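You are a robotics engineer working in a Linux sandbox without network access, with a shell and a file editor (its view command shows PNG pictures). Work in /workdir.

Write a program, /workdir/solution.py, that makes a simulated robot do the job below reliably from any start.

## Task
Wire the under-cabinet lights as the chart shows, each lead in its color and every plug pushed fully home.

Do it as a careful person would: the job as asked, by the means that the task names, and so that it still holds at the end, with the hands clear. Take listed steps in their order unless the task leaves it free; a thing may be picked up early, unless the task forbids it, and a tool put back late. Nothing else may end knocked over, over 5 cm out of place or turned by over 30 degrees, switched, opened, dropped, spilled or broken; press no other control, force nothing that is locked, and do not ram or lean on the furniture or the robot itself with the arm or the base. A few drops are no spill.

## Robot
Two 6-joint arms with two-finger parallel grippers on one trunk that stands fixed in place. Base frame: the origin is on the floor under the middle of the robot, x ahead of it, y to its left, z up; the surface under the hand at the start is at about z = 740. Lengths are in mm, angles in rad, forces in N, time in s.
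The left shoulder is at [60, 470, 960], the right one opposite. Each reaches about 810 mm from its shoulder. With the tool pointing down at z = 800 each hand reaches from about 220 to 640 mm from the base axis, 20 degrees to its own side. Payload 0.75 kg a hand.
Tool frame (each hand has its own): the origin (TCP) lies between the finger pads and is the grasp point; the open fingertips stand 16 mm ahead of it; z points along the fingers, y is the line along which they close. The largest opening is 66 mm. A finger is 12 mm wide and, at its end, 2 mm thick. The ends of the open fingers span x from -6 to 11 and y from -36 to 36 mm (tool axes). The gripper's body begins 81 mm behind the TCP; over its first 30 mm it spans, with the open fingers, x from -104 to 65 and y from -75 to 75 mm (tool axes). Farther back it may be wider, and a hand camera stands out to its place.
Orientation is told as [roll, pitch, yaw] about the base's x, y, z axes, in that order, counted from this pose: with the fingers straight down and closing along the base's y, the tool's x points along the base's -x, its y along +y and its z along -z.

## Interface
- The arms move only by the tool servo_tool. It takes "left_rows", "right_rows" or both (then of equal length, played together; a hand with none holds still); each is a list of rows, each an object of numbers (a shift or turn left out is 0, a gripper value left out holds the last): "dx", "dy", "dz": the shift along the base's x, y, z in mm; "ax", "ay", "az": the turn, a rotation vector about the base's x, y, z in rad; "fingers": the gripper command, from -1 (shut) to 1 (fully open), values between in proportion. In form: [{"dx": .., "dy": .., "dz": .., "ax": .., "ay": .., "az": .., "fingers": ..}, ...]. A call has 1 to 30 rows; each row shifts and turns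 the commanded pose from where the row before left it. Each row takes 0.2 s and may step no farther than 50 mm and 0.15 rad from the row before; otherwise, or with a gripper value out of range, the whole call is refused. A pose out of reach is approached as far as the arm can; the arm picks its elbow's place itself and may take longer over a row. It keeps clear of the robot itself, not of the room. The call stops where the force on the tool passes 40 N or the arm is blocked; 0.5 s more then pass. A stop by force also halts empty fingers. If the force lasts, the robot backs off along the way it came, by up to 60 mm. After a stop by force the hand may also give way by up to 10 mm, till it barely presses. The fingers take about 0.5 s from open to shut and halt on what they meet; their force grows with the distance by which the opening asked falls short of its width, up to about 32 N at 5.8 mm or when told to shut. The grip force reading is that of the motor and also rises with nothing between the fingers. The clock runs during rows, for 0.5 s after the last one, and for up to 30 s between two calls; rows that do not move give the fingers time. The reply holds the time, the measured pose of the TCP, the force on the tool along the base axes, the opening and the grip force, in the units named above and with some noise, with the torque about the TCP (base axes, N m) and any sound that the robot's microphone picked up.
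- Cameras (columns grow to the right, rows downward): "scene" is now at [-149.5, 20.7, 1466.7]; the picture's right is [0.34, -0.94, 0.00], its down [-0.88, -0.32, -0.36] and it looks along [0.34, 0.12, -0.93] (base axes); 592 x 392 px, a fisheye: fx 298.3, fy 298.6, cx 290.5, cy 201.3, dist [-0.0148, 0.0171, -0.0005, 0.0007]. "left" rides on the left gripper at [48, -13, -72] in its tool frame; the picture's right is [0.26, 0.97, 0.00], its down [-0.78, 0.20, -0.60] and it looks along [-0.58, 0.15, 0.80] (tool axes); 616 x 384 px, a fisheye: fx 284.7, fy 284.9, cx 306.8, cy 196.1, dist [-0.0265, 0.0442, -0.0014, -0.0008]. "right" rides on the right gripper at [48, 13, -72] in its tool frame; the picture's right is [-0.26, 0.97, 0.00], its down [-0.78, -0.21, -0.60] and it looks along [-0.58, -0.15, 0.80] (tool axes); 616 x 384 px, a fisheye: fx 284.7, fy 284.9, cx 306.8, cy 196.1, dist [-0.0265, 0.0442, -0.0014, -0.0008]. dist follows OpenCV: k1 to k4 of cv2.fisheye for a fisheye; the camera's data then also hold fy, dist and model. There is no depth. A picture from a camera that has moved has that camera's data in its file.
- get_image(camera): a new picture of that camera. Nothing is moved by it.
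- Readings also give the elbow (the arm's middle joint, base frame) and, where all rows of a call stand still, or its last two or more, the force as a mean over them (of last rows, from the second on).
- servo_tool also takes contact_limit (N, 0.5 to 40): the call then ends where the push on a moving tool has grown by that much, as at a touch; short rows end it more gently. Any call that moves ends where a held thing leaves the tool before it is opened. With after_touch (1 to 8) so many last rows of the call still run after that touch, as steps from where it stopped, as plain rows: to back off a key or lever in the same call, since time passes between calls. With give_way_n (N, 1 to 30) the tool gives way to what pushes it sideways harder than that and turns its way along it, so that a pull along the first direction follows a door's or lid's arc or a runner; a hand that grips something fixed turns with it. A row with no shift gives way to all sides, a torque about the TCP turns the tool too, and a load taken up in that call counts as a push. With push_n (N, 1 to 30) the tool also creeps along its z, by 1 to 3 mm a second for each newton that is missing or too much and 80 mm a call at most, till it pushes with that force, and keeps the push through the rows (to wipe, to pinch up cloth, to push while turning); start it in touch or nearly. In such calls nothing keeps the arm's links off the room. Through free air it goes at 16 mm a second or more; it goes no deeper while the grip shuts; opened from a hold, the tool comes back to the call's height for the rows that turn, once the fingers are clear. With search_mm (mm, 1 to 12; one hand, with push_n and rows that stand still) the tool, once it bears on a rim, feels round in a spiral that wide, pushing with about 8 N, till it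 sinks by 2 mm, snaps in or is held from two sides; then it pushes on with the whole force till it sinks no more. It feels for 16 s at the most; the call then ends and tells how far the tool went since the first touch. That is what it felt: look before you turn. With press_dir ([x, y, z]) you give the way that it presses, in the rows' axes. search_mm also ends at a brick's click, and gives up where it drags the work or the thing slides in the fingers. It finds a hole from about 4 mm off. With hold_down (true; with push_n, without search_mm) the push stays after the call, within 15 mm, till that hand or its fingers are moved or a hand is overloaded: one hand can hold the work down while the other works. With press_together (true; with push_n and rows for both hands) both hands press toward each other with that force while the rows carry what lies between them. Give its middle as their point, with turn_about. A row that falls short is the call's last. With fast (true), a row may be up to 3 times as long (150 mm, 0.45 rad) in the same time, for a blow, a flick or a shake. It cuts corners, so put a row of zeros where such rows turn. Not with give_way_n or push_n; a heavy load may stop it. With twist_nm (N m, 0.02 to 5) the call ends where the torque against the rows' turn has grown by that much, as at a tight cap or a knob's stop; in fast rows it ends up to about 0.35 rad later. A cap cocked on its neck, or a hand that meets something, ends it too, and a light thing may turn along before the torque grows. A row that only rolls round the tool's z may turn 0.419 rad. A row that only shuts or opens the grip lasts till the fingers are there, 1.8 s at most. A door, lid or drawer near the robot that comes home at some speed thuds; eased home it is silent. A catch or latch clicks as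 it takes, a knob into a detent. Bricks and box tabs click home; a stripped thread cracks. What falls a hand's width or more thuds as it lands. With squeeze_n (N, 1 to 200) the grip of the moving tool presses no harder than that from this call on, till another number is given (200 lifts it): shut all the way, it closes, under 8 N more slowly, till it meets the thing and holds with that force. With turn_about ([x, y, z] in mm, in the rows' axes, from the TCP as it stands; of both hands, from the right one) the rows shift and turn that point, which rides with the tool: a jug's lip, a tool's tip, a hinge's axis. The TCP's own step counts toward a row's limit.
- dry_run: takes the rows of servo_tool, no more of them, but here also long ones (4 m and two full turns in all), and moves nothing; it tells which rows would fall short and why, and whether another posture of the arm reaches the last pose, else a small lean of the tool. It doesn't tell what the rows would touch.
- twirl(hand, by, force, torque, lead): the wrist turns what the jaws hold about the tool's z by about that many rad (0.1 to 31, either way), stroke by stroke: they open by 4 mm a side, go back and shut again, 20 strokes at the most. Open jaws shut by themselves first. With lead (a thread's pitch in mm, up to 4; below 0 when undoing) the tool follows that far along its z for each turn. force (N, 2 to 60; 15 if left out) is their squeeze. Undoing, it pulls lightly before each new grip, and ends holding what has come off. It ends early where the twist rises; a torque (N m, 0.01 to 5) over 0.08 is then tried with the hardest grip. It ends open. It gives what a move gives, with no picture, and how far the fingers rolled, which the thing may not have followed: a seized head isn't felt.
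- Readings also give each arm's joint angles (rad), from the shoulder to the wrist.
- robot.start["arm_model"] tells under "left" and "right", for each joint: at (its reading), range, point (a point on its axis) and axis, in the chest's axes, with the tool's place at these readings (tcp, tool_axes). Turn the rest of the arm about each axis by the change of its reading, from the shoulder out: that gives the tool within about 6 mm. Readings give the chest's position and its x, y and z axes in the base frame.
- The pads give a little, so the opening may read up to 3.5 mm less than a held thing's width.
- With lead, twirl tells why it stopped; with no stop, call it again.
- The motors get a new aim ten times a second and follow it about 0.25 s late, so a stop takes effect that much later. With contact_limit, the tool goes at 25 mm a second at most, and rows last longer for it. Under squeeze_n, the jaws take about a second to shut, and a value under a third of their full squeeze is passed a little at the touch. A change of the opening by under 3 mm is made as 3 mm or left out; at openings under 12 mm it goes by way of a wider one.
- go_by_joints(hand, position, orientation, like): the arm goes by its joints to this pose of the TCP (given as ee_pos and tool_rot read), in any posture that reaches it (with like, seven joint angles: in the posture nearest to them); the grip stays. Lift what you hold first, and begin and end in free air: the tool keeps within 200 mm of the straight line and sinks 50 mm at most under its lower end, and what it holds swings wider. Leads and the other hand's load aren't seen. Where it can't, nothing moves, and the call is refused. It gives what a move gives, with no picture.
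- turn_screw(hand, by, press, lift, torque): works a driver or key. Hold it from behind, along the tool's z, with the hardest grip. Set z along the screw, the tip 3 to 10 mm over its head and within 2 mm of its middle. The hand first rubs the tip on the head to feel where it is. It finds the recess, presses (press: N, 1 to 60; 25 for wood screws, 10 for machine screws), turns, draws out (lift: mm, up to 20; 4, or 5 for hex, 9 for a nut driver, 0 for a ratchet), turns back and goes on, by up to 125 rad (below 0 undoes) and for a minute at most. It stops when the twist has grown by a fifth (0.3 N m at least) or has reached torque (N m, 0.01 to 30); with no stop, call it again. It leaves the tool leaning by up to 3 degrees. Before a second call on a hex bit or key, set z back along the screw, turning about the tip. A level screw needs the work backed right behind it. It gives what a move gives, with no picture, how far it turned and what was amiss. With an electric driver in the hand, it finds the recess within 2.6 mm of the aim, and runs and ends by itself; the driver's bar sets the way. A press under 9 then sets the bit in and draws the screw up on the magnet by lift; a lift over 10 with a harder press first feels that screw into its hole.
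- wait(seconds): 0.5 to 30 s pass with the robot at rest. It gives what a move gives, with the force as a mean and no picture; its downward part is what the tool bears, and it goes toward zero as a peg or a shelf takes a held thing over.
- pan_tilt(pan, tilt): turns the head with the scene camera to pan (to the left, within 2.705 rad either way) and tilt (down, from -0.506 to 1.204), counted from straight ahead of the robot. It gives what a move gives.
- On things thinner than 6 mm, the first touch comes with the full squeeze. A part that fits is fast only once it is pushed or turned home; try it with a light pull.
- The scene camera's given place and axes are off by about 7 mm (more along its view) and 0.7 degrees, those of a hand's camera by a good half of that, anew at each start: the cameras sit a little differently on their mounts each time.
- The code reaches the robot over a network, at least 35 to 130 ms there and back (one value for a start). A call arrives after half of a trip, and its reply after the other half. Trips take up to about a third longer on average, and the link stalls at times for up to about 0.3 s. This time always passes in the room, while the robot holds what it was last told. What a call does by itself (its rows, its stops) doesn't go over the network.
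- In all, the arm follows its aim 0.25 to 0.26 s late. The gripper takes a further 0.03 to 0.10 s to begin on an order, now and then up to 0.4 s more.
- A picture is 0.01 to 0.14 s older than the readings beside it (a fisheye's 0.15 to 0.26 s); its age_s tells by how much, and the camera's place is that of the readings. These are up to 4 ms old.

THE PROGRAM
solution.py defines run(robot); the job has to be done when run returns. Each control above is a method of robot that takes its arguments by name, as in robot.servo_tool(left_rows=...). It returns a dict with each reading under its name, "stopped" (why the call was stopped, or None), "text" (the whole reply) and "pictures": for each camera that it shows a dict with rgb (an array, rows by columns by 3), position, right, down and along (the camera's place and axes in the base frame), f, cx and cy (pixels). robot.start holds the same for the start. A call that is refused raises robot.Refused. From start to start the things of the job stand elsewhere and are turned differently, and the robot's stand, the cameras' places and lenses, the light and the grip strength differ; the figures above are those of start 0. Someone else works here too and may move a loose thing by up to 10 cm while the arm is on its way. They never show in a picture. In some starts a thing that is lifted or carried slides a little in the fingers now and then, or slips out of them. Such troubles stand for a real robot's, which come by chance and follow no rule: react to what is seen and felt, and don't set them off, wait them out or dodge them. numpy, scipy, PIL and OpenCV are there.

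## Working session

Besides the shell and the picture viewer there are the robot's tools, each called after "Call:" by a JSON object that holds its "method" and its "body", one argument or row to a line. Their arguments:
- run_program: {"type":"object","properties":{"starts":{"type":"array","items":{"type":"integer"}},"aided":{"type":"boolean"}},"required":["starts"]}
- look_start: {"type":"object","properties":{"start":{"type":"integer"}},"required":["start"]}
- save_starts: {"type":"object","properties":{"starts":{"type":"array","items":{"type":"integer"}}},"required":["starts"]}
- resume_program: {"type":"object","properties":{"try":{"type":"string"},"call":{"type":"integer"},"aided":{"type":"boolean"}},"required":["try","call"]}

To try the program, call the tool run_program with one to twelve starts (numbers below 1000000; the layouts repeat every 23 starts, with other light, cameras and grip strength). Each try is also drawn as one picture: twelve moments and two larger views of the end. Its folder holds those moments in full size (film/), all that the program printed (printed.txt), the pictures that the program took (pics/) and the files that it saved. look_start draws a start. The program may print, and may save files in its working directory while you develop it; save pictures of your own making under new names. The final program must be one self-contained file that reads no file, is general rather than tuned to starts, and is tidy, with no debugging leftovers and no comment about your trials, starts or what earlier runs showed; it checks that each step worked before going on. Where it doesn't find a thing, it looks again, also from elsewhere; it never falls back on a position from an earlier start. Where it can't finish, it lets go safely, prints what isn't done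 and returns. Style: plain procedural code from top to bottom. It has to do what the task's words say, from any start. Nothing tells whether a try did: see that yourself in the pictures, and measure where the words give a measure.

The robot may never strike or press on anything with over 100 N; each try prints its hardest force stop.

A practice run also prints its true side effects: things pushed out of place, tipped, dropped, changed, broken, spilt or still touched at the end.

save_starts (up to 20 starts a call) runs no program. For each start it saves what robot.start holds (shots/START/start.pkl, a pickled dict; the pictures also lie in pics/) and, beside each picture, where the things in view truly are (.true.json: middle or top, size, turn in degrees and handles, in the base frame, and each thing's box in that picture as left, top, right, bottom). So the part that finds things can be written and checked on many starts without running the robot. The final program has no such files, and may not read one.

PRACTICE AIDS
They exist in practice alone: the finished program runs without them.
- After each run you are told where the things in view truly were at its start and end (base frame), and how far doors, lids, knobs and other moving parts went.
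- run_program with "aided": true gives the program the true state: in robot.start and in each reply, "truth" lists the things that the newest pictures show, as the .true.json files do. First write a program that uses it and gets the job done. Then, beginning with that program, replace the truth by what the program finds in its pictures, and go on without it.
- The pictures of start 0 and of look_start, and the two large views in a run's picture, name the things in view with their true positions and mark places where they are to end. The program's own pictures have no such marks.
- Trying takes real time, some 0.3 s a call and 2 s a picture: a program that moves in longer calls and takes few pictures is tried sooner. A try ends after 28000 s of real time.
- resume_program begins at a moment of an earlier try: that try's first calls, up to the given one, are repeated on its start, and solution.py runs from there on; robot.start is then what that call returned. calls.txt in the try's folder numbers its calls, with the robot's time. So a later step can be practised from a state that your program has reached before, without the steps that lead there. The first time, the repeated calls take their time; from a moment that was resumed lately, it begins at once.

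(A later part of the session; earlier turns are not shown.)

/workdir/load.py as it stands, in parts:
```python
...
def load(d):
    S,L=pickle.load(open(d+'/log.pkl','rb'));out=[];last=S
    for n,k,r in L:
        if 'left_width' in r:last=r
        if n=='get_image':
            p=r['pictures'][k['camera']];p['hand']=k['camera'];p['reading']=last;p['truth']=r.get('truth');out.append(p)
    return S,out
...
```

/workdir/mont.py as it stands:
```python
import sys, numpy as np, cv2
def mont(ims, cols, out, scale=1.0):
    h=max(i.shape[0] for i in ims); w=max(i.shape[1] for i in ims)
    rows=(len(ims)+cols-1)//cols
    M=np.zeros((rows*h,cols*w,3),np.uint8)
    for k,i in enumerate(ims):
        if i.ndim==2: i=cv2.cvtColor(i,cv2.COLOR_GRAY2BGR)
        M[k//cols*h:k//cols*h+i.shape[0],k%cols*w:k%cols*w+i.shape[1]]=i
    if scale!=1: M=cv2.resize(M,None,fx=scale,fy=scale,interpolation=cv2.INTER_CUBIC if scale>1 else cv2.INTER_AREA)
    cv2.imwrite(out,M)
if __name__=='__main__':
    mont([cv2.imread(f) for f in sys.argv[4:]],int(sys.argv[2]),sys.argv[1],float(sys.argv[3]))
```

```bash
cd /workdir && ls runs | tail -20 && for r in runs/017* runs/018*; do echo $r; grep -v '^$' $r/printed.txt | cut -c1-220 | head -50; done; cat sm.py; cat dev.py; cat t18.py; cat mkres.py
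```

```text
014_start0
014_start1
014_start2
014_start3
015_start0
015_start1
015_start2
015_start3
016_start10
016_start11
016_start12
016_start13
016_start4
016_start5
016_start6
016_start7
016_start8
016_start9
017_start10
018_start10
runs/017_start10
aimed pin [-4.5  0.6 -0.4] deg [-0.4 -0.2 -0.3] F [-12.3, 5.3, 3.0] [-0.15, -0.25, -0.06] [([510.0, 285.0, 774.0], -89.0, 88)] 
in pin [1.9 0.4 0. ] deg [-0.1  0.1 -0.2] F [-12.7, 4.9, 3.2] [-0.2, -0.21, -0.02] [([516.0, 285.0, 775.0], -89.0, 88)] 
push 5 pin [ 4.6  0.3 -0.1] deg [-0.1  0.2 -0. ] F [-16.1, 6.0, 3.2] [-0.15, -0.06, 0.02] [([519.0, 285.0, 774.0], -89.0, 84)] 
push 10 pin [ 5.4  0.4 -0.1] deg [-0.2  0.1 -0. ] F [-25.1, 7.0, 2.4] [-0.25, -0.1, 0.0] [([519.0, 285.0, 774.0], -89.0, 84)] 
push 14 pin [ 6.5  0.6 -0.3] deg [ 0.1 -0.1 -0.3] F [-33.7, 9.1, 1.6] [-0.33, 0.03, 0.06] [([520.0, 285.0, 774.0], -89.0, 84)] 
  STOP 13 stopped in row 2 (left hand): the force on the tool passed its limit at 40 N (the readings are from after the stop); the commanded pose is now the measured one
push 18 pin [ 7.   0.4 -0.5] deg [ 0.3  0.  -0.5] F [-5.4, 1.8, 3.0] [-0.05, -0.41, -0.06] [([521.0, 285.0, 774.0], -89.0, 84)] 
  STOP 15 stopped in row 2 (left hand): the force on the tool passed its limit at 40 N (the readings are from after the stop); the commanded pose is now the measured one
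push 22 pin [ 7.1  0.7 -0.5] deg [ 0.3  0.3 -0.5] F [-4.0, 0.8, 2.4] [-0.07, -0.43, -0.04] [([521.0, 285.0, 774.0], -89.0, 84)] 
  STOP 17 stopped in row 2 (left hand): the force on the tool passed its limit at 40 N (the readings are from after the stop); the commanded pose is now the measured one
push 26 pin [ 7.2  0.8 -0.5] deg [ 0.5  0.2 -0.6] F [-4.1, 1.4, 0.6] [-0.08, -0.39, -0.05] [([521.0, 285.0, 774.0], -89.0, 84)] 
eased pin [ 7.2  0.7 -0.4] deg [ 0.5  0.2 -0.6] F [-2.4, 1.8, -1.8] [-0.11, -0.3, -0.03] [([521.0, 285.0, 774.0], -89.0, 84)] 
open pin [ 7.5  1.3 -0.3] deg [ 0.6  0.4 -0.5] F [4.2, -1.3, 0.4] [0.1, 0.25, 0.06] [([521.0, 285.0, 773.0], -89.0, 86)] 
real 21 cpu 0 
runs/018_start10
aimed pin [-4.   0.8 -0.5] deg [-0.4 -0.2 -0.3] F [-12.7, 5.4, 3.8] [([510.0, 285.0, 774.0], -89.0, 88)] 
   way [-0.9  1.  -1.   1.   1.  -1. ]
push 5 0 pin [ 4.2  0.3 -1. ] deg [ 0.1  0.2 -0.1] F [-18.0, 6.8, 1.5] [([518.0, 285.0, 773.0], -89.0, 87)] 
   way [-1.   0.8 -1.   1.   0.3 -1. ]
push 10 0 pin [ 5.3  0.3 -0.9] deg [-0.   0.1 -0.1] F [-22.2, 6.7, -2.7] [([519.0, 285.0, 773.0], -89.0, 87)] 
   way [-0.8  0.9 -1.   1.   1.  -1. ]
push 14 0 pin [ 6.8  0.4 -1. ] deg [-0.  -0.  -0.1] F [-26.7, 6.2, 0.5] [([521.0, 285.0, 773.0], -89.0, 87)] 
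   way [-1.  1. -1.  1.  1. -1.]
push 14 -3 pin [ 7.3  0.6 -1.7] deg [ 0.1  0.4 -3.4] F [-35.5, 9.7, 1.7] [([521.0, 285.0, 774.0], -89.0, 84)] 
   way [ 1. -1.  1. -1. -1.  1.]
  HEARD 14 snap
push 14 0 pin [12.3  0.8 -1.4] deg [0.4 0.1 0.2] F [-0.2, -2.7, -3.0] [([526.0, 285.0, 772.0], -89.0, 89)] snap
   way [ 1. -1.  1. -1. -1.  1.]
push 14 3 pin [12.9  1.  -1.4] deg [0.6 0.2 2.6] F [-6.7, -1.0, 0.5] [([526.0, 285.0, 772.0], -90.0, 91)] snap
   way [ 1. -1.  1. -1. -1.  1.]
push 14 6 pin [13.   0.5 -0.4] deg [0.5 0.2 5.6] F [-7.9, -1.1, 0.1] [([526.0, 285.0, 772.0], -90.0, 91)] snap
   way [-1.  1. -1.  1.  1. -1.]
push 14 0 pin [12.3  0.9 -1.2] deg [ 0.2  0.1 -0. ] F [-29.6, 8.6, -2.3] [([525.0, 285.0, 773.0], -90.0, 86)] snap
   way [ 0.7 -1.   0.6  1.   0.7 -1. ]
push 18 0 pin [12.3  0.9 -1. ] deg [ 0.1 -0.  -0.1] F [-18.2, 4.1, -9.2] [([525.0, 285.0, 773.0], -90.0, 86)] snap
   way [ 1. -1.  1. -1. -1.  1.]
push 18 3 pin [13.7  0.8 -1.3] deg [0.5 0.3 2.8] F [-6.8, -2.1, -2.7] [([526.0, 285.0, 772.0], -90.0, 90)] snap
   way [ 1. -1.  1. -1. -1.  1.]
push 18 6 pin [14.2  0.7 -0.3] deg [0.4 0.2 5.9] F [-7.6, -2.9, -1.6] [([526.0, 285.0, 772.0], -90.0, 90)] snap
eased pin [13.6  0.3 -0.7] deg [0.4 0.3 5.8] F [-3.3, 2.4, 0.0] [([526.0, 285.0, 772.0], -90.0, 90)] snap
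open pin [13.5  0.  -0.6] deg [0.7 0.2 5.8] F [0.2, -0.6, -1.1] [([526.0, 285.0, 772.0], -90.0, 90)] snap
real 29 cpu 0 
"""sm.py RUN...: one line a transfer"""
import sys,pickle,glob,numpy as np
np.set_printoptions(precision=1,suppress=True,linewidth=250)
for run in sorted(sum([glob.glob(f'runs/{a}*') for a in sys.argv[1:]],[])):
    S,LOG=pickle.load(open(run+'/log.pkl','rb'));print('==',run,open(run+'/printed.txt').read().strip().split('\n')[-2:]);line='';last={}
    for e in LOG:
        k=e[0]
        if k=='call':
            last=e[4]
            if e[4].get('stopped'): line+='!' if 'force' in e[4]['stopped'] else '!(%d %s)'%(e[1],e[4]['stopped'][:70])
            if e[4].get('heard'): line+='*' if e[4]['heard']=='snap' else '<%d %s>'%(e[1],e[4]['heard'])
        elif k=='bench': line+='\n%d L%d'%(e[1],len(e[3])+len(e[4]))+''.join(' m%.2f'%l['margin'] for l in e[3] if l['socket'] and l['margin']<.4)
        elif k=='plan':
            w=e[5];line+=' %s%s %s '%(e[3][0][:2],e[3][1],e[4][:2].round())+('NOWAY' if len(w)<2 else '%s c%.0f p%.0f'%(w[1][0],w[0],np.degrees(w[2]))+(' a%d'%w[3] if w[3] else '')+(' n' if w[4]<28 else ''))+('' if e[6] is None else ' RELAY%s'%e[6][:2,3])
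        elif k=='back' and e[3]>0: line+=' back%.0f'%e[3]
        elif k=='sight' and (e[5]<25 or e[6]<.6): line+=' sight(%d %.0f %.2f)'%(e[1],e[5],e[6])
        elif k=='held':
            a,r=e[4]
            if r[3]>=max(.5,a[3]+.22): line+=' SLID(%d %s %.0f %.2f>%.2f)'%(e[1],r[0][:3],np.degrees(r[0][4]),r[3],a[3])
            elif a[3]<.4: line+=' held(%d %.2f)'%(e[1],a[3])
        elif k=='down' and np.linalg.norm(e[3][:3])>2.5: line+=' down%s'%e[3][:3]
        elif k=='shut' and abs(e[3]-12.8)>.4: line+=' shut%.1f'%e[3]
        elif k=='aimed': line+=' |'
        elif k=='push': line+=' %.1f'%(e[4][0])
        elif k=='eased': line+=' e%s'%e[3] if e[3][0]<8 else ''
        elif k=='done': line+=' OK' if e[4] else ' FAIL'
        elif k=='socket':
            r=e[4] if e[5][2]<=e[4][2]+.05 else e[5]
            if r[0][0]<-1.5 or r[2]<.6 or r[1]<12: line+=' [%s%s %.1f %d %.2f]'%(e[3][0][:2],e[3][1],r[0][0],r[1],r[2])
        elif k=='look' and not e[5] and e[6]>40: line+=' NOT(%d)'%e[1]
    print(line[1:])
import glob,pickle,time
exec(''.join(open(f).read() for f in sorted(glob.glob('/workdir/src/*.py'))))
from load import load,show
from mont import mont
np.set_printoptions(precision=2,suppress=True,linewidth=170)
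def draw(p,items,s=2,rot=True,mask=None):
    im=cv2.resize(p['rgb'][:,:,::-1],None,fx=s,fy=s,interpolation=cv2.INTER_CUBIC)
    for k,(model,pose) in enumerate(items):
        rows,_,px,n=seen_edges(p,model,pose,p['inside'] if mask is None else mask)
        for u in px: cv2.circle(im,tuple(np.int32(((u+.5)*s-.5)*16)),14,[(0,0,255),(255,0,255),(0,255,255),(255,255,0)][k%4],-1,cv2.LINE_AA,4)
    return cv2.rotate(im,cv2.ROTATE_180) if rot else im
from kin import rmat
def given(p):
    h=p['hand'];r=p['reading'];return inverse(frame(r[h+'_ee_pos'],rmat(r[h+'_tool_rot'])))@camera_frame(p)
def tint(p,mask,s=1):
    im=(255*(p['rgb'][:,:,::-1]/255.)**.7).astype(np.uint8);im[...,2]=np.where(mask>0,im[...,2],np.minimum(255,im[...,2].astype(int)+90))
    return cv2.resize(cv2.rotate(im,cv2.ROTATE_180),None,fx=s,fy=s)
def trace(*a): pass
def replay8(k):
    S,P=load(f'runs/008_start{k}')
    rig={'base':inverse(rail_in_scene(prepared(P[0]))),'plugged':{},**{h:new_arm(S,h) for h in SIDE}};out=[]
    for i in (3,2,1,4,8,7,6,10):
        p=P[i];h=p['hand'];rig['reply']=p['reading'];note_pose(rig[h],read_pose(p['reading'],h),np.array(p['reading'][h+'_joint angles'])[JOINTS])
        out.append(locate(rig,h,p))
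    return rig,out,P[0]['truth']
import json,os
def runlog(run): return pickle.load(open(f'/workdir/runs/{run}/log.pkl','rb'))
def pic(run,LOG,n):
    """the picture of the look at call n, with camera, free mask and rig"""
    e=[x for x in LOG if x[0]=='look' and x[1]==n][-1];rig=e[3];h=e[2]
    if e[5]: rig[h]['error']=e[4]
    gets=[x[1] for x in LOG if x[0]=='call' and x[2]=='get_image' and x[3]['camera']==h]
    files=sorted(glob.glob(f'/workdir/runs/{run}/pics/*_{h}.png'),key=lambda f:int(os.path.basename(f).split('_')[0]))
    f=files[len(files)-len(gets)+gets.index(n)]
    p=json.load(open(f[:-3]+'json'));p['rgb']=cv2.imread(f)[:,:,::-1].copy();p=prepared(p)
    mount=rig[h]['mount'];p['camera']=true_tool(rig,h)@mount;p['hand']=h;p['width']=e[8]
    p['free']=without(p,p['inside'],inverse(mount),gripper_solids(e[8]),3)
    return p,rig
from dev import *
import sys
R=[]
import dev
dev.trace=lambda k,h,r,*a: R.append(a)
def deg(pose): return np.degrees([np.arctan2(pose[1, 0], pose[0, 0]), np.arctan2(pose[2, 1], pose[2, 2]), np.arcsin(pose[2, 0])])
out=[]
for run in sorted(glob.glob('runs/01[56]_*')):
    run=run[5:];S,LOG=runlog(run);k=0;line=''
    for e in LOG:
        if e[0]=='plan': k=0;plug=None
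        if e[0]=='sight':
            k+=1
            if k==1: plug=e[3]@inverse(offset(e[4]))
            p,rig=pic(run,LOG,e[1]);seen=plug_on_bench(p,e[7],plug,4 if k==1 else 2)
            pose,res,f,s,c=R[-1];out.append((run,e[1],k,c,res,pose is res[1][0]))
            if s<.75 or pose is res[1][0]: line+=' %d%s%d(%.2f|%.2f z%.1f r%.0f p%.0f)%s'%(e[1],c[0],k,res[0][2],res[1][2],res[1][0][2,3]+25,*deg(res[1][0])[1:],'F' if pose is res[1][0] else '')
            if seen is not None: plug=seen
    print(run,line,flush=True)
pickle.dump(out,open('t18.pkl','wb'))
for c in ('white','black'):
  for k in (1,2):
    a=np.array([[o[4][0][2],o[4][1][2],o[4][1][0][2,3]+25,*deg(o[4][1][0])[1:]] for o in out if o[3]==c and o[2]==k]);print(c,k,len(a),np.percentile(a,[10,50,90],axis=0).T.tolist().__repr__()[:0],np.percentile(a,[10,50,90],axis=0).T.ravel())
"""mkres.py RUN CALL EXPFILE: solution.py that goes on from the look at that call"""
import sys,pickle,base64,glob
run,call,exp=sys.argv[1],int(sys.argv[2]),sys.argv[3]
start,LOG=pickle.load(open(f'runs/{run}/log.pkl','rb'))
looks=[e for e in LOG if e[0]=='look' and e[1]==call]
e=looks[-1]; st=e[3]
if e[5]: st[e[2]]['error']=e[4]
extra={k:[x for x in LOG if x[0]==k and x[1]<=call][-1:] for k in ('held','plan','sight')}
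blob=base64.b64encode(pickle.dumps((st,extra,e[2]))).decode()
src=''.join(open(f).read() for f in sorted(glob.glob('src/*.py')))
dbg=open('dbg.py').read()
open('solution.py','w').write(src+'\nimport base64,pickle\nST,EXTRA,HAND=pickle.loads(base64.b64decode("%s"))\n'%blob+open(exp).read()+dbg)
```

```bash
cd /workdir; cat bv.py; cat sv2.py; df -h . | tail -1
```

```text
"""bv.py RUN N...: plan view of the survey that ended at call N, with the leads found"""
from dev import *
import sys
def survey_of(run,LOG,n):
    P=[];k=max(i for i,e in enumerate(LOG) if e[0]=='bench' and e[1]==n)
    for e in LOG[k-1::-1]:
        if e[0] in('bench','plan','done','sight','held','socket','shut'): break
        if e[0]=='look' and (not P or P[-1][0]!=e[1]): P.append((e[1],)+pic(run,LOG,e[1]))
    P=[p for p in P if p[2][p[1]['hand']]['located'] or True]
    return [bench_view(p[1]) for p in P[::-1]],P[0][2],LOG[k]
def planim(P,s=2):
    acc=np.zeros(PLAN_SHAPE+(3,));w=np.zeros(PLAN_SHAPE)+1e-9;r,c=np.indices(PLAN_SHAPE)
    for p in P:
        eye=p['camera'][:3,3];k=p['seen']*np.exp(-np.hypot(r+PLAN_CORNER[0]-eye[0],c+PLAN_CORNER[1]-eye[1])/8)
        acc+=k[...,None]*plan_view(p,p['camera'],p['rgb'].astype(np.float32),PLAN_CORNER,PLAN_SHAPE,1.,BENCH+4);w+=k
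    w=np.maximum(w-1e-9,1e-30)
    return cv2.resize((255*(acc/w[...,None]/255)**.75).astype(np.uint8)[:,:,::-1],None,fx=s,fy=s,interpolation=cv2.INTER_CUBIC)
def overlay(im,leads,cords,s=2):
    px=lambda q:tuple(np.int32((np.array(q[:2])-PLAN_CORNER)[::-1]*s))
    for i,l in enumerate(leads):
        col=[(0,0,255),(255,0,0),(0,255,255),(255,0,255),(255,255,0)][i%5]
        for q in l['points']: cv2.circle(im,px(q),2,col,-1)
        for e in l['ends']: cv2.arrowedLine(im,px(apply(e,[-14,0,0])),px(apply(e,[23,0,0])),col,1)
    for c in cords:
        for q in c: cv2.circle(im,px(q),2,(0,160,0),-1)
    return cv2.rotate(im,cv2.ROTATE_180)[:int(330*s),int(120*s):-int(120*s)].copy()
if __name__=='__main__':
    ims=[]
    for a in sys.argv[1:]:
        if '_' in a: run=a;S,LOG=runlog(run);continue
        P,rig,e=survey_of(run,LOG,int(a));im=overlay(planim(P,1.15),e[3],e[4],1.15);cv2.putText(im,a,(5,20),0,.7,(0,255,255),2);ims.append(im)
        print(a,['%s %s %s %.2f m%.2f'%(l['colour'][0],l['ends'][0][:2,3].round(),l['ends'][1][:2,3].round(),l['score'],l['margin']) for l in e[3]])
    mont(ims,2,'v/a.png',1)
from dev import *
import sys
O=pickle.load(open('t18.pkl','rb'));ims=[]
for a in sys.argv[1:]:
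    run,n=a.split(':');n=int(n);S,LOG=runlog(run);p,rig=pic(run,LOG,n)
    o=[x for x in O if x[0]==run and x[1]==n][0];q=dict(p,rgb=(255*(p['rgb']/255.)**.6).astype(np.uint8));s=6
    for r in o[4]:
        pose=inverse(p['camera'])@r[0];c=project(p,pose[:3,3])
        im=draw(q,[(plug_outline(o[3],pose),pose)],s,False,p['free']);im=cv2.getRectSubPix(im,(440,640),(float(c[0]*s),float(c[1]*s-20)));im=cv2.rotate(im,cv2.ROTATE_180).copy()
        cv2.putText(im,a[4:]+' %.0f %.2f'%r[1:],(3,16),0,.55,(0,255,255),1);ims.append(im)
mont(ims,4,'v/a.png',1)
/dev/vda        252G  3.7G   78G   5% /
```

```bash
cd /workdir && cat > t20.py <<'E'
import pickle,glob,re,collections
C=collections.Counter();ex={}
for run in sorted(glob.glob('runs/01[456]_*')):
    S,LOG=pickle.load(open(run+'/log.pkl','rb'))
    for e in LOG:
        if e[0]=='call' and e[2]=='servo_tool':
            t=e[4]['text']
            for l in t.split('\n'):
                if re.match(r'^(left_|right_|clock|chest|head)',l): continue
                k=re.sub(r'-?[\d.]+','#',l);C[k]+=1;ex[k]=(run,e[1],l,e[4]['stopped'])
for k,n in C.most_common(30): print(n,ex[k][0][5:],ex[k][1],ex[k][2][:420],'|',ex[k][3] is not None)
print(e[4].keys() if e[0]=='call' else [x for x in LOG if x[0]=='call'][-1][4].keys())
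E
python3 t20.py; python3 sm.py 016_start7 016_start11 | cut -c1-300
```

```text
6745 016_start9 568 stops so far: 5, the hardest at 40 N | False
5549 016_start9 567 left joints allow a turn about the tool's z of: [3.491, -2.443] | False
4175 016_start9 568 right joints allow a turn about the tool's z of: [2.443, -3.665] | False
168 016_start9 509 heard: snap | True
96 016_start9 509 stopped in row 2 (left hand): the force on the tool passed its limit at 40 N (the readings are from after the stop); the commanded pose is now the measured one | True
33 016_start9 549 stopped in row 2 (right hand): the force on the tool passed its limit at 40 N (the readings are from after the stop); the commanded pose is now the measured one | True
2 016_start5 455 left hand out of reach, approached as far as the arm can: row 29 (row 29: the arm would meet the robot's body; short by 3.0 mm and 0.017 rad) | False
dict_keys(['stopped', 'text', 'clock', 'left_ee_pos', 'left_tool_rot', 'left_contact_force', 'left_torque', 'left_width', 'left_finger_force', 'left_joint angles', 'left_elbow', 'right_ee_pos', 'right_tool_rot', 'right_contact_force', 'right_torque', 'right_width', 'right_finger_force', 'right_joint angles', 'right_elbow', "right joints allow a turn about the tool's z of", 'chest position', 'chest axes', 'head pan, tilt', 'stops so far'])
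== runs/016_start11 ['All five leads are plugged in.', 'real 883 cpu 89']
24 L4 sp3 [-67. -33.] l c1 p26 | 1.0 2.4 4.2! 5.1* 7.2 e[7.6 0.2 0.4] OK
76 L5 li3 [-100. -119.] r c0 p20 SLID(94 [-0.9 -0.1  0.7] -4 0.96>0.73) | 3.1* 7.4 e[7.5 0.4 0.2] OK
122 L5 li2 [-164. -166.] r c0 p20 back11 | 0.6 e[0.5 1.2 2. ] | 3.1 5.4* 8.9 OK
188 L5 sp2 [-114. -115.] r c5 p20 a-30 RELAY[-150.  -80.] sight(191 24 0.62) shut1.8 back44
222 L5 sp2 [-155.  -61.] l c1 p20 SLID(236 [-0.2 -0.   1.5] 1 0.91>0.59) | 1.4 2.9 3.9! 4.7! 7.4!* 9.2 9.3 OK NOT(271) NOT(271)
274 L5 li1 [-50.  88.] l c0 p20 | 2.8 4.9 6.9* 10.1 OK
322 L5 sp1 [-101.   14.] l c0 p20 | 2.1 3.2 6.4* 10.0 OK
370 L5 spIN [-167.  141.] l c0 p20 | 3.1 7.0* 11.5 OK NOT(414) NOT(414) NOT(417)
417 L5 diOUT [-125.  220.] l c0 p20 sight(421 32 0.58) sight(424 33 0.59) down[-0.7  1.  -3.1]! SLID(432 [-1.1 -0.3 -3.4] -9 0.78>0.24) FAIL
453 L5 diOUT [-110.  214.] l c0 p20 sight(457 32 0.57) | 4.0 5.9* 9.5 OK
500 L5 drOUT [-95. 368.] l c1 p14 | 2.9 4.8 5.8 6.1! 6.3! 7.6! 7.8 e[7.7 0.1 0.2] OK NOT(557) NOT(557)
560 L5 diIN [-127.  283.] l c1 p14 | 3.2 5.3 8.1!* 10.4 10.6 OK
== runs/016_start7 ['All five leads are plugged in.', 'real 788 cpu 68']
24 L5 diOUT [-74. 160.] l c0 p20 sight(31 31 0.56) | 3.3 5.2 6.3 7.1* 11.0 OK
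73 L5 spIN [-76.  72.] r c1 p20 | 1.3 4.9 6.5* 9.8 OK
127 L5 li1 [-92.  -3.] l c1 p26 | 2.9 5.7* 9.8 OK
176 L5 sp1 [-135.  -77.] r c1 p20 a3 | 1.8 4.2 7.5* 9.1 OK
224 L5 li2 [ -79. -158.] r c0 p20 | 1.8 3.8 5.6* 9.2 OK
273 L5 sp2 [-56. -69.] r c0 p20 | 3.1 5.1 6.2* 10.3 OK
321 L5 li3 [ -51. -298.] r c1 p14 | 3.1 4.3* 8.8 OK
368 L5 sp3 [ -69. -208.] r c0 p20 | 4.0* 7.7 e[ 8.  -0.2  0.8] OK
414 L5 diIN [-134.  289.] l c0 p20 SLID(433 [0.3 0.4 0.5] -2 0.74>0.51) | 1.1 e[ 0.9 -2.3  4.1] | 4.0 5.6 7.8* 10.5 OK
479 L5 drOUT [-148.  377.] l c0 p20 sight(483 23 0.42)
502 L5 drOUT [-148.  378.] l c0 p20 sight(509 33 0.60) down[-0.4  3.1 -2.1]! shut19.8
535 L5 drOUT [-147.  379.] l c0 p20 sight(539 25 0.64) | 4.5 6.5* 9.4 OK
```

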